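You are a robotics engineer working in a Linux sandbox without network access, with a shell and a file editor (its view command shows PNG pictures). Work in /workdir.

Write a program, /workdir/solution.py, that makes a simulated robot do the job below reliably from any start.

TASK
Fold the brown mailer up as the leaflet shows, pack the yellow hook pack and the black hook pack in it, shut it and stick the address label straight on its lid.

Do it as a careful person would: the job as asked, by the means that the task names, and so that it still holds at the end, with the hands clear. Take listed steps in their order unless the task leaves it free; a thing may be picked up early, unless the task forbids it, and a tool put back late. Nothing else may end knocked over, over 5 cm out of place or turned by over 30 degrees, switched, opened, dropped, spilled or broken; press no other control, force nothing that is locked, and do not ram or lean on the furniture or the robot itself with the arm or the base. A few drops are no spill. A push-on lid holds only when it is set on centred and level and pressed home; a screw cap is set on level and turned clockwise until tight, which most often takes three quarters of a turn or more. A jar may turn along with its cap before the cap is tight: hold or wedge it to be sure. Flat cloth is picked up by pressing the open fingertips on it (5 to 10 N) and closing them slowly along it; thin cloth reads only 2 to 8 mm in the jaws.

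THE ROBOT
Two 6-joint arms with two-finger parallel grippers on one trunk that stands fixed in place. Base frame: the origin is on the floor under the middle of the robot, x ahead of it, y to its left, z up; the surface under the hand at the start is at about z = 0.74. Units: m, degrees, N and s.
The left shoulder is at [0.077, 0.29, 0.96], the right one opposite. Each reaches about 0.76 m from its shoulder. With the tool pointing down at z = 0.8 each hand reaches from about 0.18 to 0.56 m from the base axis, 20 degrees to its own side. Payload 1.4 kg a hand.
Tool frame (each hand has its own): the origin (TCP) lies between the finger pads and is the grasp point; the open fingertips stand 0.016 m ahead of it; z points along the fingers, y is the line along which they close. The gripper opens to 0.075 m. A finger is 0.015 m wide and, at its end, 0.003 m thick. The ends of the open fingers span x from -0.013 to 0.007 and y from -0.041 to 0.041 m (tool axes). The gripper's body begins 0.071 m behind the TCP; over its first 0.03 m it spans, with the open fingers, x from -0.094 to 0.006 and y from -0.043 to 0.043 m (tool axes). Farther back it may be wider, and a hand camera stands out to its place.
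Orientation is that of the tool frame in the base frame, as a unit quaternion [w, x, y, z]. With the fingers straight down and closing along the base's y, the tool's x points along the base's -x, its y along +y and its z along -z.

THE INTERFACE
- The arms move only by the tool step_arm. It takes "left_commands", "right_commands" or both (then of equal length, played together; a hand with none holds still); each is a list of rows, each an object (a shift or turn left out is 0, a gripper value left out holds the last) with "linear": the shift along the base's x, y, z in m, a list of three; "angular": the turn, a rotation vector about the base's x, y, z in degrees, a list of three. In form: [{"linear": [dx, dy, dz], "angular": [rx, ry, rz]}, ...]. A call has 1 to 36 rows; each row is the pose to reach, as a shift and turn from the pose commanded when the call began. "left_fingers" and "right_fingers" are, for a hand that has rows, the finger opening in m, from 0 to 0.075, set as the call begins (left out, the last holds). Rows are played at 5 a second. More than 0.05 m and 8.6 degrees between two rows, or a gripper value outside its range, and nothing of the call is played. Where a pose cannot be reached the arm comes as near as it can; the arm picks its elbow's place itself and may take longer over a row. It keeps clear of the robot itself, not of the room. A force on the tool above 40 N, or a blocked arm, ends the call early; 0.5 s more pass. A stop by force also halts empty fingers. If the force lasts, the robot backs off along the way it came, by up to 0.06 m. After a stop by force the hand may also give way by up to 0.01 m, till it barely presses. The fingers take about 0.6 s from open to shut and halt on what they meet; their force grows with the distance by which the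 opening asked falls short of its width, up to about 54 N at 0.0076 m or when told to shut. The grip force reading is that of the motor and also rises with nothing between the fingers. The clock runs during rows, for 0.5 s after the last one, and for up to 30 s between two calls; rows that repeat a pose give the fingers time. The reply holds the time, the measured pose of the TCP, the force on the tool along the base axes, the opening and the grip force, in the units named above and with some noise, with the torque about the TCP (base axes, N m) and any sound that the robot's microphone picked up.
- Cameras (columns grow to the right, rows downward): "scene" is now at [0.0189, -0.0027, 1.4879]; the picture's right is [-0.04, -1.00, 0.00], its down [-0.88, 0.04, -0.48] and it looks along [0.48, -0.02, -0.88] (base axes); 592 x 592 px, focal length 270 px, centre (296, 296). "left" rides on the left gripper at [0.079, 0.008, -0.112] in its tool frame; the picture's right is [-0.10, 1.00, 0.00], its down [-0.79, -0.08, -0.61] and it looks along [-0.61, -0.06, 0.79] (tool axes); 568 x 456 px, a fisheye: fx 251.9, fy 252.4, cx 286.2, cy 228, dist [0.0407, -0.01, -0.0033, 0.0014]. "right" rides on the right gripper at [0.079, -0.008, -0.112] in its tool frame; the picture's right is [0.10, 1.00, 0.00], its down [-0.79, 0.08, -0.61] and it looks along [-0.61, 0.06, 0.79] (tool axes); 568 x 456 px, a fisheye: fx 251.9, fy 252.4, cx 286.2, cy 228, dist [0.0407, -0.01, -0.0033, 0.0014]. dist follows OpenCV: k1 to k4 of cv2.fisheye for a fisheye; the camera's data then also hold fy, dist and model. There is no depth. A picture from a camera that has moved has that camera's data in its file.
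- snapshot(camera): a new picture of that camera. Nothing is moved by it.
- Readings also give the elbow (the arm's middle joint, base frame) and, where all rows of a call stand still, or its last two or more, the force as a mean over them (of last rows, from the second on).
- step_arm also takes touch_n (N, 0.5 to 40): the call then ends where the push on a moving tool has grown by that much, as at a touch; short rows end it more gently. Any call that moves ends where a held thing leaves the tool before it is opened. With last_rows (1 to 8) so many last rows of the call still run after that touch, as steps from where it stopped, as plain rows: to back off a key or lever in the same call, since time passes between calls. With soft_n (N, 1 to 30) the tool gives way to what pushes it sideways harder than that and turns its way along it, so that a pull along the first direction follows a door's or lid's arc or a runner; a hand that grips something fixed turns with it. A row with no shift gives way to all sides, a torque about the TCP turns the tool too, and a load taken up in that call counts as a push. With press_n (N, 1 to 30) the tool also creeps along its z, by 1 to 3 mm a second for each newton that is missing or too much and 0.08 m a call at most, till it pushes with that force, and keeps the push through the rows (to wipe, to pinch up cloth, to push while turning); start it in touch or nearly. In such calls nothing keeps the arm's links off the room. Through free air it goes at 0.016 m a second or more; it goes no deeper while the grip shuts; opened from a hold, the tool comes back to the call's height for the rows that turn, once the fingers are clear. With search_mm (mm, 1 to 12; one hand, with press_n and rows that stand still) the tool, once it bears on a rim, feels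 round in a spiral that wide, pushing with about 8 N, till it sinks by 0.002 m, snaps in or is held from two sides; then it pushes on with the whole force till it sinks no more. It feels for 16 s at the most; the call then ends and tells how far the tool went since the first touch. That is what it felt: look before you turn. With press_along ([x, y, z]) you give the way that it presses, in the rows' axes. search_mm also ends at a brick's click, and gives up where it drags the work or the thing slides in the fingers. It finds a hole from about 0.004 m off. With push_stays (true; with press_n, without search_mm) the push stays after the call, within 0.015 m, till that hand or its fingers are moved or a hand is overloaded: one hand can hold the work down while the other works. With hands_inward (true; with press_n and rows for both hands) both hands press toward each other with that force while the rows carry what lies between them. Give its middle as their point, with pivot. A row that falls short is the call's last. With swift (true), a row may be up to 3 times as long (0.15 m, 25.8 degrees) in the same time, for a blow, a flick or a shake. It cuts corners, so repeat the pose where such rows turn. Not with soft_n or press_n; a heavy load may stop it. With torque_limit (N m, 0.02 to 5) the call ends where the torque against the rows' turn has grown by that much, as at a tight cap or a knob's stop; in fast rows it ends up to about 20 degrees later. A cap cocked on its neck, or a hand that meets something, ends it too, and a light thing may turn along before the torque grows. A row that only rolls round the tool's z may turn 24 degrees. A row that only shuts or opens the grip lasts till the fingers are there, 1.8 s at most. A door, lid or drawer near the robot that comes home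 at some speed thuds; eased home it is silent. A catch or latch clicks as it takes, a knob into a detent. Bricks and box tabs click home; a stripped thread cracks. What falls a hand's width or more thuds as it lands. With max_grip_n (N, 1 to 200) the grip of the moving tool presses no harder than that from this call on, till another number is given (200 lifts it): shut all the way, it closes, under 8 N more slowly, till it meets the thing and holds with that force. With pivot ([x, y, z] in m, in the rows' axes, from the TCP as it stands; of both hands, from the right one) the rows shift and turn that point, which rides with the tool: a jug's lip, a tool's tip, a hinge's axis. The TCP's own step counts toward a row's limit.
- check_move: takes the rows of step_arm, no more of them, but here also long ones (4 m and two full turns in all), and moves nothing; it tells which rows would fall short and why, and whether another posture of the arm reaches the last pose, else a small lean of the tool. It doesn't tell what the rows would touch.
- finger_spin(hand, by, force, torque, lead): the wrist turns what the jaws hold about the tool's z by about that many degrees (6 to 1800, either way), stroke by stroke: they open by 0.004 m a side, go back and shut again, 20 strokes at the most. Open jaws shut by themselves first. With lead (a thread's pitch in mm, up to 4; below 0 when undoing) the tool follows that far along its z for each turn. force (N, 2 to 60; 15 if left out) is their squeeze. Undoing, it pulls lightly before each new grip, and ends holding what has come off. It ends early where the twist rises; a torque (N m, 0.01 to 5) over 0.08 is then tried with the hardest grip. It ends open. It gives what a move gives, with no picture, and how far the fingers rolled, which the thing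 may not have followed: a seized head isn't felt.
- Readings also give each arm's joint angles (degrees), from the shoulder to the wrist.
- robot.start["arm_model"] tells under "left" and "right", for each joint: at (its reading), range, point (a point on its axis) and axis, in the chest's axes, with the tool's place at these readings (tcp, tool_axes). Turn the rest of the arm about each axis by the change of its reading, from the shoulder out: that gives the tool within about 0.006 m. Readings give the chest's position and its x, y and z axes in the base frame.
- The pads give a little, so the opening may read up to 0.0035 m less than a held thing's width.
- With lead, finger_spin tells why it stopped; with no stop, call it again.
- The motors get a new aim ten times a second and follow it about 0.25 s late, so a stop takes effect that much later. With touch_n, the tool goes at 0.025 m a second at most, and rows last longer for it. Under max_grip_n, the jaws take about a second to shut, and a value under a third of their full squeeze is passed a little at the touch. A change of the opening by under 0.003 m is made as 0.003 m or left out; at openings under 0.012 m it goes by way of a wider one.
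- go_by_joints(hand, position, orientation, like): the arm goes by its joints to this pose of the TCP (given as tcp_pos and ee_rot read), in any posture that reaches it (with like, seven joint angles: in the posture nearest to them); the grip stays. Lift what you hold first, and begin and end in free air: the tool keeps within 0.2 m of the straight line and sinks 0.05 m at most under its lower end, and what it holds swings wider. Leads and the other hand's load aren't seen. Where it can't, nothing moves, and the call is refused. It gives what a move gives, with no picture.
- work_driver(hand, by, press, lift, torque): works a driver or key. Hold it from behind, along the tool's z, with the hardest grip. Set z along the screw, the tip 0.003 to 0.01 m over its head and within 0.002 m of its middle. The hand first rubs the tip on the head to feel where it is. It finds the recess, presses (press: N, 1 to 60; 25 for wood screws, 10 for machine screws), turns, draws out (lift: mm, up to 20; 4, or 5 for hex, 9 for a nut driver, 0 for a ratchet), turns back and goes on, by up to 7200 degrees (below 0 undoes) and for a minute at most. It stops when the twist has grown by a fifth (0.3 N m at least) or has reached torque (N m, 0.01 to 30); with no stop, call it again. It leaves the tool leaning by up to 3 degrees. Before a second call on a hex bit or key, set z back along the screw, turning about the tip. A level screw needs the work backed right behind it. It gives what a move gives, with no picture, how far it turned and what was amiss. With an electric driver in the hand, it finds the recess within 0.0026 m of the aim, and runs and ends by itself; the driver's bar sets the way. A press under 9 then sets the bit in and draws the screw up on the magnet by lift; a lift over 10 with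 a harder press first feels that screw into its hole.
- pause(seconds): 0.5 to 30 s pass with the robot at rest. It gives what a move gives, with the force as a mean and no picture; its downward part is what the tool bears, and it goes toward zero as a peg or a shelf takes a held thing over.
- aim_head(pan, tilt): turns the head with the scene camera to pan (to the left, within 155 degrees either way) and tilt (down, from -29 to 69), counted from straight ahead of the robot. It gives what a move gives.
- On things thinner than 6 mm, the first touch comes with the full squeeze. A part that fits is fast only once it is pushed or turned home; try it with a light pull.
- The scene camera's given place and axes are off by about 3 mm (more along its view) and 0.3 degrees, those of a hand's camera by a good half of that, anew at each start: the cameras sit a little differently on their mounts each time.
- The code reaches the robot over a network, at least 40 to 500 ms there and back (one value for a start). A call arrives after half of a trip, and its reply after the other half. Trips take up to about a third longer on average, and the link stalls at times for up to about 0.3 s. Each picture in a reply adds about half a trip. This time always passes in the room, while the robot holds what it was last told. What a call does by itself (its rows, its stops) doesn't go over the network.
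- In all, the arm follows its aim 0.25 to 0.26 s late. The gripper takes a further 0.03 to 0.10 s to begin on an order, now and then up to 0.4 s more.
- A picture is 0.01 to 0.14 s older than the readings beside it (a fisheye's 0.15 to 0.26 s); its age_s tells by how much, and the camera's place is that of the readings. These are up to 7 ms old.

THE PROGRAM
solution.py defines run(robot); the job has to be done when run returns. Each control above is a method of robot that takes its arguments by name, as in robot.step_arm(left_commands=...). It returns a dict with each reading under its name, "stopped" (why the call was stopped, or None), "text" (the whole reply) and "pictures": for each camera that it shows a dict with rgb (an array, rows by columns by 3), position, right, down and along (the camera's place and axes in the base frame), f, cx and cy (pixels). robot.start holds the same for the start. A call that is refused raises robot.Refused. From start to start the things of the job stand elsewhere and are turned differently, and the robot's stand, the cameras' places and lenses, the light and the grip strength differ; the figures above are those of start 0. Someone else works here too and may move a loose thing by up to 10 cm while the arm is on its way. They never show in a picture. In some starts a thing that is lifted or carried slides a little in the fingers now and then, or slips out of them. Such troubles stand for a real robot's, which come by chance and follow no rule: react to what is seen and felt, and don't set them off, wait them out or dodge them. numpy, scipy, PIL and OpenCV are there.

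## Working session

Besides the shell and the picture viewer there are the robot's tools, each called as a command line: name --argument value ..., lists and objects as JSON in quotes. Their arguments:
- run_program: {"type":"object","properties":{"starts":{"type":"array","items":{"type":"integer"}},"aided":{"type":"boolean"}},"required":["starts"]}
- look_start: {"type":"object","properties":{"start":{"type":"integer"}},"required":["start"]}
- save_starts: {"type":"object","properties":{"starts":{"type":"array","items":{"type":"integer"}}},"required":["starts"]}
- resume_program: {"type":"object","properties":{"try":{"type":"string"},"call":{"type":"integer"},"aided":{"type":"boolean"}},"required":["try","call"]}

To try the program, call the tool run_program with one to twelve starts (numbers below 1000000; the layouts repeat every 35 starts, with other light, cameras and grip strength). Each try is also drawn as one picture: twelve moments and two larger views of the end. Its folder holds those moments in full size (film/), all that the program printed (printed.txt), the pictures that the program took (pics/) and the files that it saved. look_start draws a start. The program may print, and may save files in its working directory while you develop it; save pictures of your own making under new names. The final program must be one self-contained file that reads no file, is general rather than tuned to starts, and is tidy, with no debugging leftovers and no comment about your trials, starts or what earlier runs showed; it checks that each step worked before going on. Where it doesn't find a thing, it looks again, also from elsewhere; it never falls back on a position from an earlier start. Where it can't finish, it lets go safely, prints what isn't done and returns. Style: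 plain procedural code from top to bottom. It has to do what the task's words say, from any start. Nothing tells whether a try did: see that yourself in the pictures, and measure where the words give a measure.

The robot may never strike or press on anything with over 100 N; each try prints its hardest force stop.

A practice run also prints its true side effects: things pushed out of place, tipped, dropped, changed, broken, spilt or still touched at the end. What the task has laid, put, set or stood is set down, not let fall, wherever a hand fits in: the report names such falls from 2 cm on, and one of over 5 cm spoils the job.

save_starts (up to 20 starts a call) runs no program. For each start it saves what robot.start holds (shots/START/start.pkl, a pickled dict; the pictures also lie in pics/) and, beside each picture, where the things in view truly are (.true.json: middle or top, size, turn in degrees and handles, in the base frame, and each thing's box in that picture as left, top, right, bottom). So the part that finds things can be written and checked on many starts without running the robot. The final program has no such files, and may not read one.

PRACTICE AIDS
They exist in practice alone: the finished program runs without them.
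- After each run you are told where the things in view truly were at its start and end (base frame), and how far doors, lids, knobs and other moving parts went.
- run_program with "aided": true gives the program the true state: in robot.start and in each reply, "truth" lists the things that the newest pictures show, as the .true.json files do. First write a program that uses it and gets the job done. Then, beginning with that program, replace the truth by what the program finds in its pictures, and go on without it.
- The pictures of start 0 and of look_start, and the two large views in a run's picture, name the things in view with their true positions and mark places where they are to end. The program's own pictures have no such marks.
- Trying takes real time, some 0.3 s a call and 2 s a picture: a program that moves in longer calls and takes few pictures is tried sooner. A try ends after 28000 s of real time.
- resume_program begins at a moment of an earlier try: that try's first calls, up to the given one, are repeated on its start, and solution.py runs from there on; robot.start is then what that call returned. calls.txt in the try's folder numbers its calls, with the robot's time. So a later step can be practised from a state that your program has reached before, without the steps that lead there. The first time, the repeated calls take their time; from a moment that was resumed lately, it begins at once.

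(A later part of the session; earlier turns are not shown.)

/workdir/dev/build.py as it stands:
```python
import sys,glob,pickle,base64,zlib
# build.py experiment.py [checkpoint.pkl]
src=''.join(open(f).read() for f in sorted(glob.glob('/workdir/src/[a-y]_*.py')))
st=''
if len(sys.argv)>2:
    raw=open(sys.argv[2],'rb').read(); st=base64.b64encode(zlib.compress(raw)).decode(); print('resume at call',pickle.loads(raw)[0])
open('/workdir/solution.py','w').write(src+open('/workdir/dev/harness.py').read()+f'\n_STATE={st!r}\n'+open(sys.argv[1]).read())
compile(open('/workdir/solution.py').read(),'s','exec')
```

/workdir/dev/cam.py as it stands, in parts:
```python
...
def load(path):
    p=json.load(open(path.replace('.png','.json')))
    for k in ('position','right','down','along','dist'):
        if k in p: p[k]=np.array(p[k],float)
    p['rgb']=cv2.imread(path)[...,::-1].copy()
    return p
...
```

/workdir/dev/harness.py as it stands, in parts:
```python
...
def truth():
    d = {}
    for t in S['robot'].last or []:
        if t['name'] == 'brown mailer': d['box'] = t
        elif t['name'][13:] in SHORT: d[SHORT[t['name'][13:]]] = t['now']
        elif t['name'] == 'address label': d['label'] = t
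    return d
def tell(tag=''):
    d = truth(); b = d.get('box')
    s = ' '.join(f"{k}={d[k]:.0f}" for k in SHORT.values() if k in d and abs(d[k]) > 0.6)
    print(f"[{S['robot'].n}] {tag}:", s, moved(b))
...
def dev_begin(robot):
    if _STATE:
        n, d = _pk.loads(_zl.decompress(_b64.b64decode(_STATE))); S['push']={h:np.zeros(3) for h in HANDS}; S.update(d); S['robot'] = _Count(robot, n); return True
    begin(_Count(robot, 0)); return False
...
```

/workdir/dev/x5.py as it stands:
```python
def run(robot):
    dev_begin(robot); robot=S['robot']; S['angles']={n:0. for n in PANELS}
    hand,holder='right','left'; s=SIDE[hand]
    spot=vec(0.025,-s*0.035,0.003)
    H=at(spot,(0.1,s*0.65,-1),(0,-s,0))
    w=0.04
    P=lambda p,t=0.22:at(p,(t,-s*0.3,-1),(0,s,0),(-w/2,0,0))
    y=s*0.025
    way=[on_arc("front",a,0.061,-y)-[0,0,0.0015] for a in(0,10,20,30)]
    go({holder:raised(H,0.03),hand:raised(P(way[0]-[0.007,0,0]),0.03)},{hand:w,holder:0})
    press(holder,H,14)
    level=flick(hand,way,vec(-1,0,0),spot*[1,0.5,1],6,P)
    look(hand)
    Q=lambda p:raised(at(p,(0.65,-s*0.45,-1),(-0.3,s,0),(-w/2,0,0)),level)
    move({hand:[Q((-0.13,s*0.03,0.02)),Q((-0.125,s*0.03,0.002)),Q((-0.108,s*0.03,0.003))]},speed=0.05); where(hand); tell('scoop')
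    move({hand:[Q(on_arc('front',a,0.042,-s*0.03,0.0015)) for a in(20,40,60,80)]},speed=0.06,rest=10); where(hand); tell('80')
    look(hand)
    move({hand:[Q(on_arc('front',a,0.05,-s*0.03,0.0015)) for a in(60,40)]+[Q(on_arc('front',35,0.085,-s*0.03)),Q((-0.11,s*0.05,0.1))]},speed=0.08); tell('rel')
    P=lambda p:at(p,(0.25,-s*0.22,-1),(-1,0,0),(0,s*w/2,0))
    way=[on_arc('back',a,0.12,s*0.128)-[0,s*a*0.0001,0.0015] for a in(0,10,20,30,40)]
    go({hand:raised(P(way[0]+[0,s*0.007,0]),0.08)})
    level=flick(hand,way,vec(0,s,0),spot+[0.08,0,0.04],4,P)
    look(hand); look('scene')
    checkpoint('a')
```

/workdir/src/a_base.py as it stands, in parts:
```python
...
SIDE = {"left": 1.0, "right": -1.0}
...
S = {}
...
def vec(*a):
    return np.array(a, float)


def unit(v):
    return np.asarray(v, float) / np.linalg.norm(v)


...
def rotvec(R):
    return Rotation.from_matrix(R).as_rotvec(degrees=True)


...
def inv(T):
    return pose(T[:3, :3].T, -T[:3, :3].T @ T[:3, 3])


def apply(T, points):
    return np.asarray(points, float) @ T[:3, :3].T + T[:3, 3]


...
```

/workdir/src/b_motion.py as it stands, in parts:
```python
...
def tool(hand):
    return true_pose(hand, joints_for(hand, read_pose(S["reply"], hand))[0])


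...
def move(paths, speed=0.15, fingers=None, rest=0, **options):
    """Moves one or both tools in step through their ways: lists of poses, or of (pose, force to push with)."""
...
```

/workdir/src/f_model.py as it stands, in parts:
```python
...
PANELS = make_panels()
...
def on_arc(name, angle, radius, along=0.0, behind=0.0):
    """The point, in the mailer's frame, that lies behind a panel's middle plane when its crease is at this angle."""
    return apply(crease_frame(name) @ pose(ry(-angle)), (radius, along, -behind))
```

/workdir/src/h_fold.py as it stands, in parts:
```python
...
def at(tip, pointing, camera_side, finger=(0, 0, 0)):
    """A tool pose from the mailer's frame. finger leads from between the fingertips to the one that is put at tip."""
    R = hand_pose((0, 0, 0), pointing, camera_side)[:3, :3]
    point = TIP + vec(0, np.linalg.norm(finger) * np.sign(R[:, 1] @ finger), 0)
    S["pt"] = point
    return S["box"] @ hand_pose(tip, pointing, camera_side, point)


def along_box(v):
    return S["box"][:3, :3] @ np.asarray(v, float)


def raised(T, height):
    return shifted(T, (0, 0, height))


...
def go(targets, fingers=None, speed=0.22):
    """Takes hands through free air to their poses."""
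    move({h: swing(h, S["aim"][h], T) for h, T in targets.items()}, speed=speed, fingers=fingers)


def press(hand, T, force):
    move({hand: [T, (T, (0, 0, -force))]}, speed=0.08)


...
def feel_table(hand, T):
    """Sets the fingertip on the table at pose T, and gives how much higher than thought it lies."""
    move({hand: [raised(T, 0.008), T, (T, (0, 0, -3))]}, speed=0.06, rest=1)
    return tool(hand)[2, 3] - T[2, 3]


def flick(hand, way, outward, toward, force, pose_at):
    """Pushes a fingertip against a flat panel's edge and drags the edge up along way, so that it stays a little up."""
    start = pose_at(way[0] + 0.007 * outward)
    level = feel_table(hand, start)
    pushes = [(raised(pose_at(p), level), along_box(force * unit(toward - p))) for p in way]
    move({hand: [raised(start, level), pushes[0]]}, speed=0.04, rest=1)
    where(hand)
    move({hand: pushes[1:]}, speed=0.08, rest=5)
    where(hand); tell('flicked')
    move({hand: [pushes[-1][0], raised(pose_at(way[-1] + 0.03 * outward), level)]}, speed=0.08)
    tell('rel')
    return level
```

```bash
cd /workdir && sed -i 's/spot=vec(0.025,-s\*0.035,0.003)/spot=vec(0.035,-s*0.045,0.003)/; s/H=at(spot,(0.1,s\*0.65,-1)/H=at(spot,(0.0,s*0.7,-1)/; s/(t,-s\*0.3,-1)/(t,-s*0.42,-1)/;s/spot\*\[1,0.5,1\]/spot*[1,0.3,1]/' dev/x5.py && python3 dev/build.py dev/x5.py runs/008_start0/ck_cal.pkl && python3 dev/dry.py
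```

```text
resume at call 35
dry okrun:640>flick:576 move({hand: pushes[1:]}, speed=0.08, res -> hands 12
```

resume_program --try "008_start0" --call 35 --aided true

```text
start 0: the program ran to its end; ended at 110 s after 18 calls; force stops 0; side effects: sample box is still touched; picture: runs/026_start0/film.png
truly, at the start (base frame, m): brown mailer middle [0.391, 0.018, 0.741], turned -100.0 degrees; hook pack middle [0.32, 0.259, 0.749], turned -74.0 degrees; brown mailer inside top [0.395, 0.017, 0.743], turned -100.0 degrees; hook pack middle [0.467, 0.33, 0.749], turned 12.0 degrees; address label middle [0.5, -0.372, 0.815], turned -109.0 degrees; brown mailer right front ear middle [0.287, -0.075, 0.741], turned to -0.0 degrees (shut 90.0, open 0.0); brown mailer right outer wall middle [0.37, -0.099, 0.741], turned to -0.0 degrees (shut 90.0, open 0.0); brown mailer right wall top middle [0.364, -0.133, 0.741], turned to 0.0 degrees (shut 90.0, open 0.0); brown mailer right inner wall middle [0.358, -0.165, 0.741], turned to 0.0 degrees (shut 90.0, open 0.0); brown mailer front wall middle [0.306, 0.033, 0.741], turned to 0.0 degrees (shut 90.0, open 0.0); brown mailer right back ear middle [0.456, -0.106, 0.741], turned to 0.0 degrees (shut 90.0, open 0.0); brown mailer left front ear middle [0.327, 0.141, 0.741], turned to -0.0 degrees (shut 90.0, open 0.0); brown mailer back wall middle [0.477, 0.002, 0.741], turned to -0.0 degrees (shut 90.0, open 0.0); brown mailer left outer wall middle [0.413, 0.135, 0.741], turned to -0.0 degrees (shut 90.0, open 0.0); brown mailer left wall top middle [0.419, 0.168, 0.741], turned to 0.0 degrees (shut 90.0, open 0.0); brown mailer left inner wall middle [0.425, 0.201, 0.741], turned to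 0.0 degrees (shut 90.0, open 0.0)
truly, at the end (base frame, m): brown mailer middle [0.392, 0.017, 0.741], turned -100.0 degrees; hook pack middle [0.32, 0.259, 0.749], turned -74.0 degrees; brown mailer inside top [0.396, 0.017, 0.743], turned -100.0 degrees; hook pack middle [0.467, 0.33, 0.749], turned 12.0 degrees; address label middle [0.5, -0.372, 0.815], turned -109.0 degrees; brown mailer left outer wall middle [0.412, 0.135, 0.742], turned to 0.0 degrees (shut 90.0, open 0.0); brown mailer left back ear middle [0.495, 0.111, 0.742], turned to 0.0 degrees (shut 90.0, open 0.0); brown mailer back wall middle [0.478, 0.003, 0.742], turned to 0.0 degrees (shut 90.0, open 0.0); brown mailer left wall top middle [0.418, 0.168, 0.742], turned to -0.0 degrees (shut 90.0, open 0.0); brown mailer right lid wing middle [0.546, -0.11, 0.742], turned to 1.3 degrees (shut 90.0, open 0.0); brown mailer right back ear middle [0.458, -0.105, 0.742], turned to 0.0 degrees (shut 90.0, open 0.0); brown mailer left front ear middle [0.326, 0.14, 0.742], turned to 0.0 degrees (shut 90.0, open 0.0); brown mailer left inner wall middle [0.424, 0.201, 0.742], turned to -0.0 degrees (shut 90.0, open 0.0); brown mailer front wall middle [0.307, 0.032, 0.742], turned to 0.0 degrees (shut 90.0, open 0.0); brown mailer left lid wing middle [0.58, 0.086, 0.742], turned to 0.0 degrees (shut 90.0, open 0.0); brown mailer lid middle [0.562, -0.012, 0.742], turned to -0.0 degrees (shut 90.0, open 0.0)
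truly, parts that move: brown mailer right front ear turns from 90 (shut) to 0 (open) degrees: -0 at the start, -0 to -0 on the way, 0 at the end; brown mailer right outer wall turns from 90 (shut) to 0 (open) degrees: -0 at the start, -0 to -0 on the way, 0 at the end; brown mailer right wall top turns from 90 (shut) to 0 (open) degrees: 0 at the start, 0 to 0 on the way, 0 at the end; brown mailer right inner wall turns from 90 (shut) to 0 (open) degrees: 0 at the start, 0 to 0 on the way, 0 at the end; brown mailer front wall turns from 90 (shut) to 0 (open) degrees: 0 at the start, 0 to 0 on the way, 0 at the end; brown mailer right back ear turns from 90 (shut) to 0 (open) degrees: 0 at the start, 0 to 0 on the way, 0 at the end; brown mailer left front ear turns from 90 (shut) to 0 (open) degrees: -0 at the start, -0 to -0 on the way, 0 at the end; brown mailer back wall turns from 90 (shut) to 0 (open) degrees: -0 at the start, -0 to -0 on the way, 0 at the end
  r tip [-84.9  -7.5  19.1] aim [-117.5  -25.     4.2] F [-1.9 -1.9  2. ] w 40.0 rot [ 3.7 -6.1 -1.7]
  r tip [-76.5 -10.   47.8] aim [-109.3  -25.    34.7] F [-0.5  0.5 -1.3] w 40.0 rot [ 3.5 -6.4 -2. ]
[40] flicked:  | box [0.391, 0.018, 0.741] -10.0 t0
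[41] rel:  
  r tip [-116.2  -28.8    5.8] aim [-108.   -30.     7.2] F [-3.  -1.6  2.1] w 40.0 rot [0.2 1.  1.1]
[43] scoop:  
  r tip [-66.6 -29.7  46.3] aim [-65.3 -30.   46.8] F [-0.9 -0.4 -2. ] w 40.0 rot [-0.2 -0.2  0.2]
[44] 80:  | box [0.392, 0.017, 0.741] -10.0 t0
[46] rel:  
  r tip [ 172.8 -125.8    3.6] aim [ 176.5 -128.     2.2] F [-6.8 -7.2  0.9] w 40.3 rot [0.7 1.  0.3]
  r tip [ 142.4 -102.9   78. ] aim [ 148.4 -124.    79.3] F [ 3.5  2.2 -1. ] w 40.0 rot [3.2 0.8 1.5]
[50] flicked: rw=1 
[51] rel: rw=1 
CHECKPOINT a 53
```

```bash
cd /workdir && python3 - <<'E'
s=open('src/h_fold.py').read()
s=s.replace("""    move({hand: [raised(start, level), pushes[0]]}, speed=0.04, rest=1)
""","""    move({hand: [(pushes[0][0], pushes[0][1] - [0, 0, 3])]}, speed=0.02, rest=1)
""").replace("move({hand: pushes[1:]}, speed=0.08, rest=5)","move({hand: pushes}, speed=0.08, rest=5)")
open('src/h_fold.py','w').write(s)
E
python3 dev/build.py dev/x5.py runs/008_start0/ck_cal.pkl && python3 dev/dry.py
```

```text
resume at call 35
dry ok
```

resume_program --try "008_start0" --call 35 --aided true

```text
start 0: the program ran to its end; ended at 110 s after 18 calls; force stops 0; side effects: sample box is still touched; picture: runs/027_start0/film.png
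truly, at the start (base frame, m): brown mailer middle [0.391, 0.018, 0.741], turned -100.0 degrees; hook pack middle [0.32, 0.259, 0.749], turned -74.0 degrees; brown mailer inside top [0.395, 0.017, 0.743], turned -100.0 degrees; hook pack middle [0.467, 0.33, 0.749], turned 12.0 degrees; address label middle [0.5, -0.372, 0.815], turned -109.0 degrees; brown mailer right front ear middle [0.287, -0.075, 0.741], turned to -0.0 degrees (shut 90.0, open 0.0); brown mailer right outer wall middle [0.37, -0.099, 0.741], turned to -0.0 degrees (shut 90.0, open 0.0); brown mailer right wall top middle [0.364, -0.133, 0.741], turned to 0.0 degrees (shut 90.0, open 0.0); brown mailer right inner wall middle [0.358, -0.165, 0.741], turned to 0.0 degrees (shut 90.0, open 0.0); brown mailer front wall middle [0.306, 0.033, 0.741], turned to 0.0 degrees (shut 90.0, open 0.0); brown mailer right back ear middle [0.456, -0.106, 0.741], turned to 0.0 degrees (shut 90.0, open 0.0); brown mailer left front ear middle [0.327, 0.141, 0.741], turned to -0.0 degrees (shut 90.0, open 0.0); brown mailer back wall middle [0.477, 0.002, 0.741], turned to -0.0 degrees (shut 90.0, open 0.0); brown mailer left outer wall middle [0.413, 0.135, 0.741], turned to -0.0 degrees (shut 90.0, open 0.0); brown mailer left wall top middle [0.419, 0.168, 0.741], turned to 0.0 degrees (shut 90.0, open 0.0); brown mailer left inner wall middle [0.425, 0.201, 0.741], turned to 0.0 degrees (shut 90.0, open 0.0)
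truly, at the end (base frame, m): brown mailer middle [0.393, 0.017, 0.741], turned -99.0 degrees; hook pack middle [0.32, 0.259, 0.749], turned -74.0 degrees; brown mailer inside top [0.397, 0.016, 0.743], turned -99.0 degrees; hook pack middle [0.467, 0.33, 0.749], turned 12.0 degrees; address label middle [0.5, -0.372, 0.815], turned -109.0 degrees; brown mailer left outer wall middle [0.412, 0.134, 0.742], turned to 0.0 degrees (shut 90.0, open 0.0); brown mailer left back ear middle [0.495, 0.112, 0.742], turned to 0.0 degrees (shut 90.0, open 0.0); brown mailer back wall middle [0.479, 0.003, 0.742], turned to 0.0 degrees (shut 90.0, open 0.0); brown mailer left wall top middle [0.417, 0.168, 0.742], turned to -0.0 degrees (shut 90.0, open 0.0); brown mailer right lid wing middle [0.548, -0.109, 0.742], turned to 1.3 degrees (shut 90.0, open 0.0); brown mailer right back ear middle [0.46, -0.105, 0.742], turned to 0.0 degrees (shut 90.0, open 0.0); brown mailer left front ear middle [0.326, 0.139, 0.742], turned to 0.0 degrees (shut 90.0, open 0.0); brown mailer left inner wall middle [0.422, 0.201, 0.742], turned to -0.0 degrees (shut 90.0, open 0.0); brown mailer front wall middle [0.307, 0.031, 0.742], turned to 0.0 degrees (shut 90.0, open 0.0); brown mailer left lid wing middle [0.58, 0.088, 0.742], turned to 0.0 degrees (shut 90.0, open 0.0); brown mailer lid middle [0.563, -0.011, 0.742], turned to -0.0 degrees (shut 90.0, open 0.0)
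truly, parts that move: brown mailer right front ear turns from 90 (shut) to 0 (open) degrees: -0 at the start, -0 to -0 on the way, 0 at the end; brown mailer right outer wall turns from 90 (shut) to 0 (open) degrees: -0 at the start, -0 to -0 on the way, 0 at the end; brown mailer right wall top turns from 90 (shut) to 0 (open) degrees: 0 at the start, 0 to 0 on the way, -0 at the end; brown mailer right inner wall turns from 90 (shut) to 0 (open) degrees: 0 at the start, 0 to 0 on the way, 0 at the end; brown mailer front wall turns from 90 (shut) to 0 (open) degrees: 0 at the start, 0 to 0 on the way, 0 at the end; brown mailer right back ear turns from 90 (shut) to 0 (open) degrees: 0 at the start, 0 to 0 on the way, 0 at the end; brown mailer left front ear turns from 90 (shut) to 0 (open) degrees: -0 at the start, -0 to -0 on the way, 0 at the end; brown mailer back wall turns from 90 (shut) to 0 (open) degrees: -0 at the start, -0 to -0 on the way, 0 at the end
  r tip [-92.1 -17.2  13.2] aim [-117.5  -25.     4.2] F [-3.  -3.   1.4] w 40.0 rot [ 2.2 -5.  -1.8]
  r tip [-77.  -10.6  47.2] aim [-109.3  -25.    34.7] F [-0.8  0.5 -3.4] w 40.0 rot [ 3.4 -6.5 -1.9]
[40] flicked:  | box [0.393, 0.017, 0.741] -9.0 t0
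[41] rel:  
  r tip [-114.3  -29.6    5.7] aim [-108.   -30.     7.2] F [-2.7 -0.5  1.5] w 40.0 rot [0.1 0.8 0.7]
[43] scoop:  
  r tip [-66.7 -29.9  45.8] aim [-65.3 -30.   46.8] F [-1.2  0.6 -1.6] w 40.0 rot [-0.2  0.1 -0. ]
[44] 80:  
[46] rel:  
  r tip [ 170.  -125.3    2.6] aim [ 176.5 -128.     1.8] F [-4.2 -5.7  4.3] w 40.3 rot [0.7 1.3 0.3]
  r tip [ 143.2 -102.6   77.7] aim [ 148.4 -124.    79. ] F [ 4.5  2.7 -0.9] w 40.0 rot [3.3 0.7 1.4]
[50] flicked: rw=1 
[51] rel: rw=1 
CHECKPOINT a 53
```

```bash
cd /workdir && cat dev/x3.py; echo ------; cat dev/x4.py; echo -----; cat runs/023*/printed.txt | head -30; echo ----; cat runs/024*/printed.txt | head -20; python3 dev/show.py 027
```

```text
def run(robot):
    dev_begin(robot); robot=S['robot']; B=S['box']; data=[]
    def rec(h,tag):
        robot.pause(seconds=0.5); S['reply']=robot.pause(seconds=0.5); r=S['reply']
        p=look(h); guess=inv(B)@p['pose']
        cam=lambda x: pose(turn(x[:3]) @ guess[:3, :3], guess[:3, 3] + x[3:] / 1000)
        x,hits=fit_outline(p,cam,6,(20,12,6,4,3),0)
        data.append(dict(h=h,tag=tag,cmd=S['command'][h],read=read_pose(r,h),F=r[h+'_ft_force'],M=r[h+'_torque'],seen=B@cam(x)@inv(S['mount'][h]),hits=hits,est=tool(h),box=truth().get('box')))
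    for h,tip,pt,cs in(('right',(0.0,-0.06),(0,0.1,-1),(-0.3,-1,0)),('right',(0.12,-0.03),(0.5,0.4,-1),(-1,-0.5,0)),('left',(-0.05,0.04),(0.1,-0.3,-1),(-0.3,1,0))):
        P=lambda du,dv,z:B@hand_pose((tip[0]+du,tip[1]+dv,z),pt,cs)
        move({h:swing(h,S['aim'][h],P(0,0,0.03))},speed=0.2); rec(h,'air')
        for d in((0,0,0.008),(0,0,-0.003),(0,0,-0.01),(0,0,-0.018),(0.01,0,-0.018),(-0.01,0,-0.018),(0,0.012,-0.018),(0,-0.012,-0.018),(0,0,-0.018),(0,0,-0.006),(0,0,0.01)):
            move({h:P(*d)},speed=0.03); rec(h,d)
        move({h:P(0,0,0.05)})
        if tip[0]>0.1: park(h)
    keep('stiff',data)
------
def run(robot):
    dev_begin(robot); robot=S['robot']; B=S['box']
    w=0.0; R=0.053
    H=B@pose(rz(-90),(-0.082,-0.085,0))
    def lower(x,z,tilt=12):
        T=hand_pose((x,0,z),(-np.sin(np.radians(tilt)),0,-np.cos(np.radians(tilt))),(0,-1,0))
        sgn=np.sign(T[0,1])
        S['pt']=TIP+[0,sgn*w/2,0]
        return H@T@pose(p=(0,-sgn*(w/2),0))
    arc=lambda a,r,off=0,tilt=12:lower(r*np.cos(np.radians(a))+off*np.sin(np.radians(a)),0.0015+r*np.sin(np.radians(a))-off*np.cos(np.radians(a)),tilt)
    rad=lambda a,n:H[:3,:3]@vec(-n*np.cos(np.radians(a)),0,-n*np.sin(np.radians(a)))
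    hold=lambda z:B@hand_pose((-0.075,0.07,z),(0.1,-0.45,-1),(-0.3,1,0))
    out=lambda :move({'right':[arc(b,0.04,0.004,10) for b in list(range(160,60,-20))]+[lower(0.04,0.07)]},speed=0.1,rest=1)
    move({'right':[lower(0.036,0.08,37)]},speed=0.06); tell('free')
    move({'right':[lower(0.04,0.07)]},speed=0.06,fingers={'right':0}); tell('free')
    for top,t in ((165,0),(165,5),(165,15),(175,30)):
        move({'right':[arc(b,0.04,0.004,10) for b in list(range(50,top,15))+[top]]},speed=0.08,rest=1); tell(top)
        if t: robot.pause(seconds=t)
        out(); tell(f'  rel {t}')
        for k in(2,8,20): robot.pause(seconds=k); tell('   +%d'%k)
    checkpoint('a')
-----
  l tip [-80.7  68.9   2. ] aim [-75.  70.   3.] F [ 0.1 -0.2 14.4] w 0.0 rot [ 0.2  0.9 -0.2]
  r tip [ -80.8 -145.3    2.3] aim [ -82. -144.    2.] F [ 0.  -1.7  6.8] w 50.2 rot [-0.3 -0.   0.2]
  r tip [ -80.9 -137.7    3. ] aim [ -82.  -138.     2.3] F [-0.5 -5.4  2.3] w 50.8 rot [0.2 0.  0. ]
[39] push:  | box [0.391, 0.018, 0.742] -10.0 t0
  r tip [ -80.7 -137.3   10.7] aim [ -82.  -137.2   11.5] F [ 2.2 -3.  -2.1] w 50.8 rot [-0.2 -0.4  0. ]
[41] up: rfe=8 
  r tip [ -80.8 -136.    17.3] aim [ -82.  -134.8   20.4] F [ 0.2 -3.6 -1.8] w 50.5 rot [-0.2 -0.6 -0. ]
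[42] up: rfe=15 
  r tip [ -74.5 -120.7   30.5] aim [ -82.  -130.9   28.8] F [-0.2 -1.9 -3.5] w 50.5 rot [ 1.8 -1.6  0. ]
[43] up:  
[45] rel:  
  r tip [ -84.4 -147.1    2.2] aim [ -82. -144.    2.] F [ 0.1 -0.9  7.3] w 50.2 rot [-0.5  0.1 -0.3]
  r tip [ -81.  -136.7    3.2] aim [ -82.  -138.     2.2] F [ 1.2 -7.2  2.5] w 51.0 rot [ 0.6  0.1 -0.4]
[47] push:  
  r tip [ -80.7 -136.5    9.6] aim [ -82.  -137.2   11.4] F [ 0.6 -4.8 -2.5] w 50.8 rot [ 0.6 -0.  -0.4]
[49] up: rfe=6 
  r tip [ -80.6 -135.1   18.3] aim [ -82.  -134.8   20.3] F [ 1.9 -3.  -3.9] w 50.8 rot [-0.3 -0.4 -0.1]
[50] up: rfe=16 
  r tip [ -80.7 -133.    25. ] aim [ -82.  -130.9   28.7] F [-0.5 -4.5 -1.9] w 50.8 rot [-0.3 -0.5 -0.2]
[51] up: rfe=24 
  r tip [-83.  -97.1  31.9] aim [-82.  -96.6  33.4] F [ 2.6  2.4 -1.4] w 50.5 rot [-0.2 -0.1  0.6]
[53] 70: rfe=8 | box [0.391, 0.018, 0.742] -11.0 t0
[54] 75: rfe=8 
[55]   rel: rfe=4 
[56] 90: rfe=6 
[57]   rel: rfe=6 
[58]   10s: rfe=6 
[59] 105: rfe=6 
[60]   rel: rfe=4 
[61] 120: rfe=6 
----
  r tip [ -83.3 -148.6    2.8] aim [ -82. -148.    3.] F [-0.5  0.5  3.2] w 50.5 rot [-0.3  0.1  0. ]
[70] : rfe=6 
  r tip [ -81.4 -129.5    2.7] aim [ -82. -124.    3.] F [-2.  -6.3  7.2] w 50.5 rot [-0.8  0.6 -0.8]
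[71] scoop: rfe=14 
  r tip [ -82.9 -124.4    8.3] aim [ -82.  -119.3   12.4] F [ 0.4 -0.9 -3. ] w 50.5 rot [-1.3  0.5 -0.2]
[72] 20: rfe=23 
  r tip [ -83.1 -123.3   13.8] aim [ -82.  -116.9   18.2] F [ 1.5 -1.  -3.2] w 50.5 rot [-1.6  0.3 -0.3]
[73] 30: rfe=31 
[74]   rel: rfe=18 
  r tip [ -84.  -117.    24.8] aim [ -82.  -111.5   25.9] F [ 0.2 -1.4 -1.9] w 50.5 rot [-1.1  0.1 -0.2]
[75] 45: rfe=45 
[76]   rel: rfe=20 
  r tip [ -84.1 -110.8   28.5] aim [ -82.  -104.3   31.9] F [-2.  -3.4 -0.3] w 50.5 rot [-1.3  0.6 -0.2]
[77] 60: rfe=56 
[78]   rel: rfe=26 
  r tip [ -82.6 -102.5   33.2] aim [-82.  -95.8  35.9] F [-1.5 -2.9  1.7] w 50.5 rot [-1.2  0.1 -0.3]
[79] 75: rfe=67 
[80]   rel: rfe=26 
  r tip [-82.8 -92.5  36.4] aim [-82.  -86.5  37.5] F [-1.2 -4.8  0.5] w 50.5 rot [-1.4 -0.  -0.1]
[81] 90: rfe=81 
4
```

View /workdir/dev/m.png

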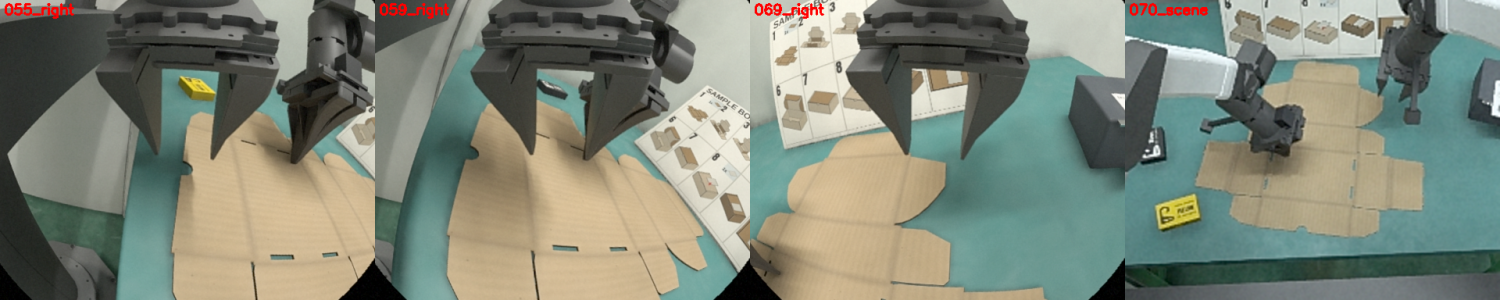

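```bash
cd /workdir && cat > dev/x5.py <<'E'
def run(robot):
    dev_begin(robot); robot=S['robot']; S['angles']={n:0. for n in PANELS}
    hand,holder='right','left'; s=SIDE[hand]
    spot=vec(0.035,-s*0.045,0.003)
    H=at(spot,(0.0,s*0.7,-1),(0,-s,0))
    w=0.05
    go({holder:raised(H,0.03)},{holder:0})
    press(holder,H,14)
    def brief(tag):
        T=inv(S['box'])@tool(hand); d=truth()
        print('  ',tag,apply(T,S['pt'])*1000,'F',S['box'][:3,:3].T@S['reply'][hand+'_ft_force'],'rot',rotvec(T[:3,:3]@(inv(S['box'])@S['aim'][hand])[:3,:3].T),'ang',round(d.get('F',-99),1))
    for t,side,y in ((0.22,0.0,-0.06),(0.22,0.42,-0.035),(0.1,0.15,-0.05)):
        print('variant',t,side,y)
        P=lambda p:at(p,(t,-s*side,-1),(0,s,0),(-w/2,0,0))
        way=[on_arc("front",a,0.061,-y)-[0,0,0.0015] for a in(0,2,5,10,15,20)]
        st=P(way[0]-[0.007,0,0])
        go({hand:raised(st,0.03)},{hand:w})
        level=feel_table(hand,st); brief('table')
        d=along_box(unit((spot*[1,0.3,1]-way[0])*[1,1,0]))
        for f in (1.5,3,4.5,6):
            move({hand:(raised(P(way[0]),level),f*d-[0,0,3])},speed=0.02,rest=1); brief(f)
        for p in way:
            move({hand:(raised(P(p),level),6*along_box(unit(spot*[1,0.3,1]-p)))},speed=0.02,rest=1); brief('up')
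        move({hand:[raised(P(way[-1]),level),raised(P(way[-1]-[0.03,0,-0.01]),level)]},speed=0.08); tell('rel')
E
python3 dev/build.py dev/x5.py runs/008_start0/ck_cal.pkl && python3 dev/dry.py
```

```text
resume at call 35
dry okrun:649 move({hand:(raised(P(way[0]),level),f*d- -> arms 8
run:651 move({hand:(raised(P(p),level),6*along_b -> arms 10; hands 5
run:652 move({hand:[raised(P(way[-1]),level),rai -> arms 6; hands 9
run:651 move({hand:(raised(P(p),level),6*along_b -> hands 9
run:649 move({hand:(raised(P(way[0]),level),f*d- -> arms 5
run:651 move({hand:(raised(P(p),level),6*along_b -> arms 9; hands 0
run:652 move({hand:[raised(P(way[-1]),level),rai -> arms 9; hands 5
```

resume_program --try "008_start0" --call 35 --aided true

```text
start 0: the program ran to its end; ended at 134 s after 41 calls; force stops 0; side effects: sample box is still touched; picture: runs/028_start0/film.png
truly, at the start (base frame, m): brown mailer middle [0.391, 0.018, 0.741], turned -100.0 degrees; hook pack middle [0.32, 0.259, 0.749], turned -74.0 degrees; brown mailer inside top [0.395, 0.017, 0.743], turned -100.0 degrees; hook pack middle [0.467, 0.33, 0.749], turned 12.0 degrees; address label middle [0.5, -0.372, 0.815], turned -109.0 degrees; brown mailer right front ear middle [0.287, -0.075, 0.741], turned to -0.0 degrees (shut 90.0, open 0.0); brown mailer right outer wall middle [0.37, -0.099, 0.741], turned to -0.0 degrees (shut 90.0, open 0.0); brown mailer right wall top middle [0.364, -0.133, 0.741], turned to 0.0 degrees (shut 90.0, open 0.0); brown mailer right inner wall middle [0.358, -0.165, 0.741], turned to 0.0 degrees (shut 90.0, open 0.0); brown mailer front wall middle [0.306, 0.033, 0.741], turned to 0.0 degrees (shut 90.0, open 0.0); brown mailer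 right back ear middle [0.456, -0.106, 0.741], turned to 0.0 degrees (shut 90.0, open 0.0); brown mailer left front ear middle [0.327, 0.141, 0.741], turned to -0.0 degrees (shut 90.0, open 0.0); brown mailer back wall middle [0.477, 0.002, 0.741], turned to -0.0 degrees (shut 90.0, open 0.0); brown mailer left outer wall middle [0.413, 0.135, 0.741], turned to -0.0 degrees (shut 90.0, open 0.0); brown mailer left wall top middle [0.419, 0.168, 0.741], turned to 0.0 degrees (shut 90.0, open 0.0); brown mailer left inner wall middle [0.425, 0.201, 0.741], turned to 0.0 degrees (shut 90.0, open 0.0)
truly, at the end (base frame, m): brown mailer middle [0.393, 0.017, 0.741], turned -99.0 degrees; hook pack middle [0.32, 0.259, 0.749], turned -74.0 degrees; brown mailer inside top [0.397, 0.016, 0.743], turned -99.0 degrees; hook pack middle [0.467, 0.33, 0.749], turned 12.0 degrees; address label middle [0.5, -0.372, 0.815], turned -109.0 degrees; brown mailer left outer wall middle [0.412, 0.135, 0.742], turned to 0.0 degrees (shut 90.0, open 0.0); brown mailer front wall middle [0.307, 0.031, 0.742], turned to 0.7 degrees (shut 90.0, open 0.0); brown mailer left back ear middle [0.495, 0.112, 0.742], turned to 0.0 degrees (shut 90.0, open 0.0); brown mailer back wall middle [0.479, 0.003, 0.742], turned to 0.0 degrees (shut 90.0, open 0.0); brown mailer right front ear middle [0.291, -0.078, 0.742], turned to -0.0 degrees (shut 90.0, open 0.0); brown mailer left wall top middle [0.417, 0.168, 0.742], turned to -0.0 degrees (shut 90.0, open 0.0); brown mailer left front ear middle [0.326, 0.139, 0.742], turned to -0.0 degrees (shut 90.0, open 0.0); brown mailer left inner wall middle [0.423, 0.201, 0.742], turned to -0.0 degrees (shut 90.0, open 0.0); brown mailer left lid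 wing middle [0.58, 0.088, 0.742], turned to 0.0 degrees (shut 90.0, open 0.0); brown mailer right outer wall middle [0.374, -0.1, 0.742], turned to 0.0 degrees (shut 90.0, open 0.0); brown mailer lid middle [0.563, -0.01, 0.742], turned to -0.0 degrees (shut 90.0, open 0.0)
truly, parts that move: brown mailer right front ear turns from 90 (shut) to 0 (open) degrees: -0 at the start, -0 to -0 on the way, -0 at the end; brown mailer right outer wall turns from 90 (shut) to 0 (open) degrees: -0 at the start, -0 to -0 on the way, 0 at the end; brown mailer right wall top turns from 90 (shut) to 0 (open) degrees: 0 at the start, 0 to 0 on the way, -0 at the end; brown mailer right inner wall turns from 90 (shut) to 0 (open) degrees: 0 at the start, 0 to 0 on the way, 0 at the end; brown mailer front wall turns from 90 (shut) to 0 (open) degrees: 0 at the start, 0 to 2.9 on the way, 0.7 at the end; brown mailer right back ear turns from 90 (shut) to 0 (open) degrees: 0 at the start, 0 to 0 on the way, -0 at the end; brown mailer left front ear turns from 90 (shut) to 0 (open) degrees: -0 at the start, -0 to -0 on the way, -0 at the end; brown mailer back wall turns from 90 (shut) to 0 (open) degrees: -0 at the start, -0 to -0 on the way, 0 at the end
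[ 0.6  0.  -0. ] ang -0.0
   4.5 [-114.5  -58.4    4.7] F [-3.8 -3.9  1.5] rot [ 0.5 -0.1 -0. ] ang 0.0
   6 [-114.1  -58.3    4.6] F [-5.  -5.6  1.9] rot [ 0.5 -0.2  0.1] ang 0.0
   up [-113.6  -58.2    4.9] F [-4.6 -5.4  0.4] rot [ 0.5 -0.3  0.3] ang 0.0
   up [-113.3  -57.9    5.3] F [-3.4 -1.  -3. ] rot [ 0.5 -0.3  0.3] ang 0.1
   up [-113.2  -57.6    8. ] F [-3.9 -0.8 -2.1] rot [ 0.7 -0.3  0.2] ang 2.2
   up [-91.6 -37.2  17.6] F [-1.   0.4 -1.8] rot [ 4.5 -5.1 -0.1] ang 0.8
   up [-86.7 -31.6  26. ] F [-0.4 -0.4 -1.9] rot [ 5.9 -6.  -0.1] ang 0.8
   up [-85.9 -31.8  30.2] F [-0.5  0.5 -2.5] rot [ 5.9 -6.  -0.1] ang 0.8
[50] rel: F=1 | box [0.392, 0.018, 0.741] -10.0 t0
variant 0.22 0.42 -0.035
   table [-126.3  -36.1    4. ] F [-1.4 -2.9 11.4] rot [-0.5  0.2  0.3] ang 0.8
   1.5 [-115.5  -36.3    7.3] F [-1.3 -3.8  1.8] rot [-0.4  0.1  0. ] ang 0.9
   3 [-114.4  -35.3    7.5] F [-2.8 -2.2  0.6] rot [-0.2 -0.1 -0.1] ang 0.9
   4.5 [-113.6  -31.5    8.2] F [-3.5 -1.9  0.5] rot [ 0.5 -0.3 -0.1] ang 0.9
   6 [-90.  -22.1  15.7] F [-0.9 -1.  -0.3] rot [ 2.5 -5.4 -1.7] ang 0.5
   up [-85.5 -13.4  19.8] F [-1.  -0.1 -1.8] rot [ 4.4 -6.4 -1.5] ang 0.5
   up [-84.6 -12.1  22.9] F [-0.1  0.6 -2.2] rot [ 4.8 -6.6 -1.4] ang 0.5
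   up [-84.1 -10.7  26.8] F [-0.5 -1.1 -2.4] rot [ 5.1 -6.8 -1.5] ang 0.5
   up [-83.  -11.4  30.9] F [-0.9 -0.4 -2.3] rot [ 5.1 -6.8 -1.5] ang 0.5
   up [-82.1 -13.   35.1] F [-0.4 -1.9 -2.4] rot [ 4.5 -6.7 -1.4] ang 0.5
   up [-81.4 -14.2  39.7] F [-0.   0.2 -2.5] rot [ 4.5 -6.8 -1.6] ang 0.5
[63] rel:  | box [0.392, 0.017, 0.741] -10.0 t0
variant 0.1 0.15 -0.05
   table [-125.3  -50.7    3.6] F [-1.9 -1.3  7.6] rot [-0.2  0.1  0.3] ang 0.5
   1.5 [-120.6  -50.4    4.2] F [-0.9  1.6  2.6] rot [-0.3  0.7  0.4] ang 0.5
   3 [-119.   -50.1    4.2] F [-3.7 -1.3  3.6] rot [-0.3  0.4  0.2] ang 0.5
   4.5 [-112.6  -48.     4. ] F [-3.1 -1.3  2.1] rot [ 0.3 -0.8  0.4] ang 0.5
   6 [-111.8  -47.6    4.6] F [-5.3 -3.5  1.6] rot [ 0.3 -0.8  0.5] ang 0.5
   up [-111.6  -47.4    4.9] F [-5.2 -3.7 -0.4] rot [ 0.3 -0.8  0.4] ang 0.5
   up [-111.4  -47.4    6.3] F [-4.4 -3.4 -2.5] rot [ 0.2 -0.9  0.4] ang 1.4
   up [-111.3  -47.2    7.9] F [-4.9 -2.5 -3. ] rot [ 0.3 -0.8  0.4] ang 2.9
   up [-87.9 -26.3  21.1] F [-0.   1.3 -1.9] rot [ 4.5 -5.7 -0.5] ang 0.7
   up [-83.  -21.3  28.6] F [-0.2 -0.2 -1.3] rot [ 5.6 -6.5 -0.4] ang 0.7
   up [-81.5 -20.4  33.5] F [ 0.9  0.3 -1.6] rot [ 5.8 -6.6 -0.3] ang 0.7
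[76] rel: F=1 | box [0.393, 0.017, 0.741] -9.0 t0
```

```bash
cd /workdir && head -5 runs/028*/printed.txt; python3 - <<'E'
import json
for t in json.load(open('shots/0/pics/000_scene.true.json')) if False else []: pass
E
ls shots/0 shots/0/pics; cat runs/028*/calls.txt | tail -3 | cut -c1-300
```

```text
variant 0.22 0.0 -0.06
   table [-123.9  -60.4    3.8] F [0.8 1.2 8.3] rot [-0.3 -0.   0.2] ang -0.0
   1.5 [-115.6  -59.1    4.7] F [-1.5 -3.   1.9] rot [ 0.4  0.  -0.2] ang 0.0
   3 [-115.   -58.5    4.6] F [-3.  -3.3  2.2] rot [ 0.6  0.  -0. ] ang -0.0
   4.5 [-114.5  -58.4    4.7] F [-3.8 -3.9  1.5] rot [ 0.5 -0.1 -0. ] ang 0.0
shots/0:
pics
start.pkl

shots/0/pics:
000_left.json
000_left.png
000_left.true.json
000_right.json
000_right.png
000_right.true.json
000_scene.json
000_scene.png
000_scene.true.json
74 130.2 s step_arm
75 131.6 s step_arm
76 133.7 s step_arm
```

```bash
cd /workdir && cat > dev/x5.py <<'E'
def run(robot):
    dev_begin(robot); robot=S['robot']; S['angles']={n:0. for n in PANELS}
    hand,holder='right','left'; s=SIDE[hand]
    spot=vec(0.04,-s*0.035,0.003)
    H=at(spot,(-0.1,s*0.8,-1),(0,-s,0))
    w=0.05
    go({holder:raised(H,0.03)},{holder:0})
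    press(holder,H,22)
    def brief(tag):
        T=inv(S['box'])@tool(hand); d=truth()
        print('  ',tag,apply(T,S['pt'])*1000,'F',S['box'][:3,:3].T@S['reply'][hand+'_ft_force'],'ang',round(d.get('F',-99),1),round(d.get('rfe',-99),1))
    for t,side,y,f,down in ((0.22,0.0,-0.06,4.5,4),(0.4,0.0,-0.06,4.5,4),(0.05,0.0,-0.06,4.5,4)):
        print('variant',t,side,y)
        P=lambda p:at(p,(t,-s*side,-1),(0,s,0),(-w/2,0,0))
        way=[on_arc("front",a,0.061,-y)-[0,0,0.0015] for a in(0,2,4,6,8,11,15,20)]
        st=P(way[0]-[0.007,0,0])
        go({hand:raised(st,0.03)},{hand:w})
        level=feel_table(hand,st); brief('table')
        move({hand:(raised(P(way[0]),0),along_box((f,0,-down)))},speed=0.02,rest=1); brief(f)
        for p in way:
            move({hand:(raised(P(p),level),f*along_box(unit(vec(-0.0565,y,0)-p)))},speed=0.02,rest=1); brief('up')
        move({hand:[raised(P(way[-1]),level),raised(P(way[-1]-[0.03,0,-0.01]),level)]},speed=0.08); tell('rel')
E
python3 dev/build.py dev/x5.py runs/008_start0/ck_cal.pkl && python3 dev/dry.py
```

```text
resume at call 35
dry okrun:647 move({hand:(raised(P(way[0]),0),along_bo -> arms 3; hands 10
run:649 move({hand:(raised(P(p),level),f*along_b -> arms 5; hands 8
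run:650 move({hand:[raised(P(way[-1]),level),rai -> arms 7
```

resume_program --try "008_start0" --call 35 --aided true

```text
start 0: the program ran to its end; ended at 129 s after 38 calls; force stops 0; side effects: sample box is still touched; picture: runs/029_start0/film.png
truly, at the start (base frame, m): brown mailer middle [0.391, 0.018, 0.741], turned -100.0 degrees; hook pack middle [0.32, 0.259, 0.749], turned -74.0 degrees; brown mailer inside top [0.395, 0.017, 0.743], turned -100.0 degrees; hook pack middle [0.467, 0.33, 0.749], turned 12.0 degrees; address label middle [0.5, -0.372, 0.815], turned -109.0 degrees; brown mailer right front ear middle [0.287, -0.075, 0.741], turned to -0.0 degrees (shut 90.0, open 0.0); brown mailer right outer wall middle [0.37, -0.099, 0.741], turned to -0.0 degrees (shut 90.0, open 0.0); brown mailer right wall top middle [0.364, -0.133, 0.741], turned to 0.0 degrees (shut 90.0, open 0.0); brown mailer right inner wall middle [0.358, -0.165, 0.741], turned to 0.0 degrees (shut 90.0, open 0.0); brown mailer front wall middle [0.306, 0.033, 0.741], turned to 0.0 degrees (shut 90.0, open 0.0); brown mailer right back ear middle [0.456, -0.106, 0.741], turned to 0.0 degrees (shut 90.0, open 0.0); brown mailer left front ear middle [0.327, 0.141, 0.741], turned to -0.0 degrees (shut 90.0, open 0.0); brown mailer back wall middle [0.477, 0.002, 0.741], turned to -0.0 degrees (shut 90.0, open 0.0); brown mailer left outer wall middle [0.413, 0.135, 0.741], turned to -0.0 degrees (shut 90.0, open 0.0); brown mailer left wall top middle [0.419, 0.168, 0.741], turned to 0.0 degrees (shut 90.0, open 0.0); brown mailer left inner wall middle [0.425, 0.201, 0.741], turned to 0.0 degrees (shut 90.0, open 0.0)
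truly, at the end (base frame, m): brown mailer middle [0.393, 0.017, 0.741], turned -99.0 degrees; hook pack middle [0.32, 0.259, 0.749], turned -74.0 degrees; brown mailer inside top [0.397, 0.016, 0.743], turned -99.0 degrees; hook pack middle [0.467, 0.33, 0.749], turned 12.0 degrees; address label middle [0.5, -0.372, 0.815], turned -109.0 degrees; brown mailer back wall middle [0.479, 0.003, 0.742], turned to 0.0 degrees (shut 90.0, open 0.0); brown mailer left back ear middle [0.495, 0.112, 0.742], turned to 0.0 degrees (shut 90.0, open 0.0); brown mailer front wall middle [0.307, 0.031, 0.742], turned to 0.6 degrees (shut 90.0, open 0.0); brown mailer right front ear middle [0.291, -0.078, 0.742], turned to 0.1 degrees (shut 90.0, open 0.0); brown mailer left outer wall middle [0.412, 0.135, 0.742], turned to 0.0 degrees (shut 90.0, open 0.0); brown mailer left wall top middle [0.417, 0.168, 0.742], turned to -0.0 degrees (shut 90.0, open 0.0); brown mailer left front ear middle [0.326, 0.139, 0.742], turned to 0.0 degrees (shut 90.0, open 0.0); brown mailer lid middle [0.563, -0.01, 0.742], turned to -0.0 degrees (shut 90.0, open 0.0); brown mailer left lid wing middle [0.58, 0.088, 0.742], turned to 0.0 degrees (shut 90.0, open 0.0); brown mailer left inner wall middle [0.422, 0.201, 0.742], turned to -0.0 degrees (shut 90.0, open 0.0); brown mailer right outer wall middle [0.374, -0.1, 0.742], turned to 0.0 degrees (shut 90.0, open 0.0)
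truly, parts that move: brown mailer right front ear turns from 90 (shut) to 0 (open) degrees: -0 at the start, -0 to 0.1 on the way, 0.1 at the end; brown mailer right outer wall turns from 90 (shut) to 0 (open) degrees: -0 at the start, -0 to -0 on the way, 0 at the end; brown mailer right wall top turns from 90 (shut) to 0 (open) degrees: 0 at the start, 0 to 0 on the way, -0 at the end; brown mailer right inner wall turns from 90 (shut) to 0 (open) degrees: 0 at the start, 0 to 0 on the way, 0 at the end; brown mailer front wall turns from 90 (shut) to 0 (open) degrees: 0 at the start, 0 to 5.2 on the way, 0.6 at the end; brown mailer right back ear turns from 90 (shut) to 0 (open) degrees: 0 at the start, 0 to 0 on the way, 0 at the end; brown mailer left front ear turns from 90 (shut) to 0 (open) degrees: -0 at the start, -0 to -0 on the way, 0 at the end; brown mailer back wall turns from 90 (shut) to 0 (open) degrees: -0 at the start, -0 to -0 on the way, 0 at the end
variant 0.22 0.0 -0.06
   table [-124.1  -59.8    3.8] F [-0.4 -0.4  7.9] ang -0.0 -0.0
   4.5 [-118.9  -60.6    3.8] F [-5.1 -1.5  7.5] ang -0.0 -0.0
   up [-113.4  -59.8    5.5] F [-4.1 -1.3 -1.2] ang 0.1 0.0
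   up [-113.3  -59.8    5.6] F [-3.5 -0.5 -2. ] ang 0.2 0.0
   up [-113.1  -59.9    6.5] F [-4.   1.5 -2. ] ang 0.8 0.0
   up [-113.1  -60.1    8.2] F [-3.   0.3 -2.5] ang 2.4 0.0
   up [-112.9  -60.2    9.3] F [-3.6  1.8 -2.4] ang 3.6 0.0
   up [-99.6 -60.9  16.7] F [-0.8 -0.  -1.7] ang 0.7 0.0
   up [-96.  -57.3  21.5] F [-0.2  0.8 -1.5] ang 0.7 0.0
   up [-94.9 -56.2  24.5] F [-0.6  0.2 -1.9] ang 0.7 0.0
[49] rel: F=1 | box [0.392, 0.018, 0.741] -10.0 t0
variant 0.4 0.0 -0.06
   table [-125.6  -60.5    4.4] F [-0.7 -2.3  7.2] ang 0.7 0.0
   4.5 [-120.8  -60.9    4.6] F [-6.3 -2.2  8.3] ang 0.7 0.0
   up [-112.   -61.4    6.3] F [-3.1  0.2 -2.5] ang 0.6 0.0
   up [-111.9  -61.1    7. ] F [-3.1  0.7 -3.4] ang 1.4 0.0
   up [-112.1  -61.1    7.6] F [-2.1  0.  -2.4] ang 1.9 0.0
   up [-111.8  -61.2    9.7] F [-2.7  0.5 -3.2] ang 3.7 0.0
   up [-105.   -61.9   13. ] F [-1.9 -2.  -2.1] ang 0.8 0.0
   up [-100.4  -58.4   19.4] F [-0.2 -0.1 -2.1] ang 0.8 0.0
   up [-99.1 -57.7  23. ] F [-1.5 -0.1 -1.9] ang 0.8 0.0
   up [-98.5 -58.   25.9] F [ 0.3  0.6 -2.2] ang 0.8 0.0
[61] rel: F=1 | box [0.393, 0.017, 0.741] -9.0 t0
variant 0.05 0.0 -0.06
   table [-125.9  -60.1    3.1] F [-1.3 -1.2  7.7] ang -0.0 0.1
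   4.5 [-115.3  -59.8    3.2] F [-3.9 -0.9  5.5] ang -0.0 0.1
   up [-110.8  -59.8    4.4] F [-3.   0.9 -0.9] ang 0.0 0.1
   up [-110.8  -59.8    4.5] F [-2.1  1.9 -2.2] ang 0.1 0.1
   up [-110.5  -60.2    5.3] F [-1.9  1.6 -2.3] ang 0.8 0.1
   up [-110.6  -60.     7.1] F [-2.1  2.3 -3.8] ang 2.5 0.1
   up [-110.5  -60.1    7.8] F [-2.8  1.9 -2.4] ang 3.1 0.1
   up [-110.4  -60.    10.7] F [-2.7  0.6 -3. ] ang 5.2 0.1
   up [-95.6 -56.8  18.2] F [ 0.7  1.9 -2.9] ang 0.6 0.1
   up [-92.7 -55.2  22.8] F [-0.1  1.2 -1.6] ang 0.6 0.1
[73] rel:
```

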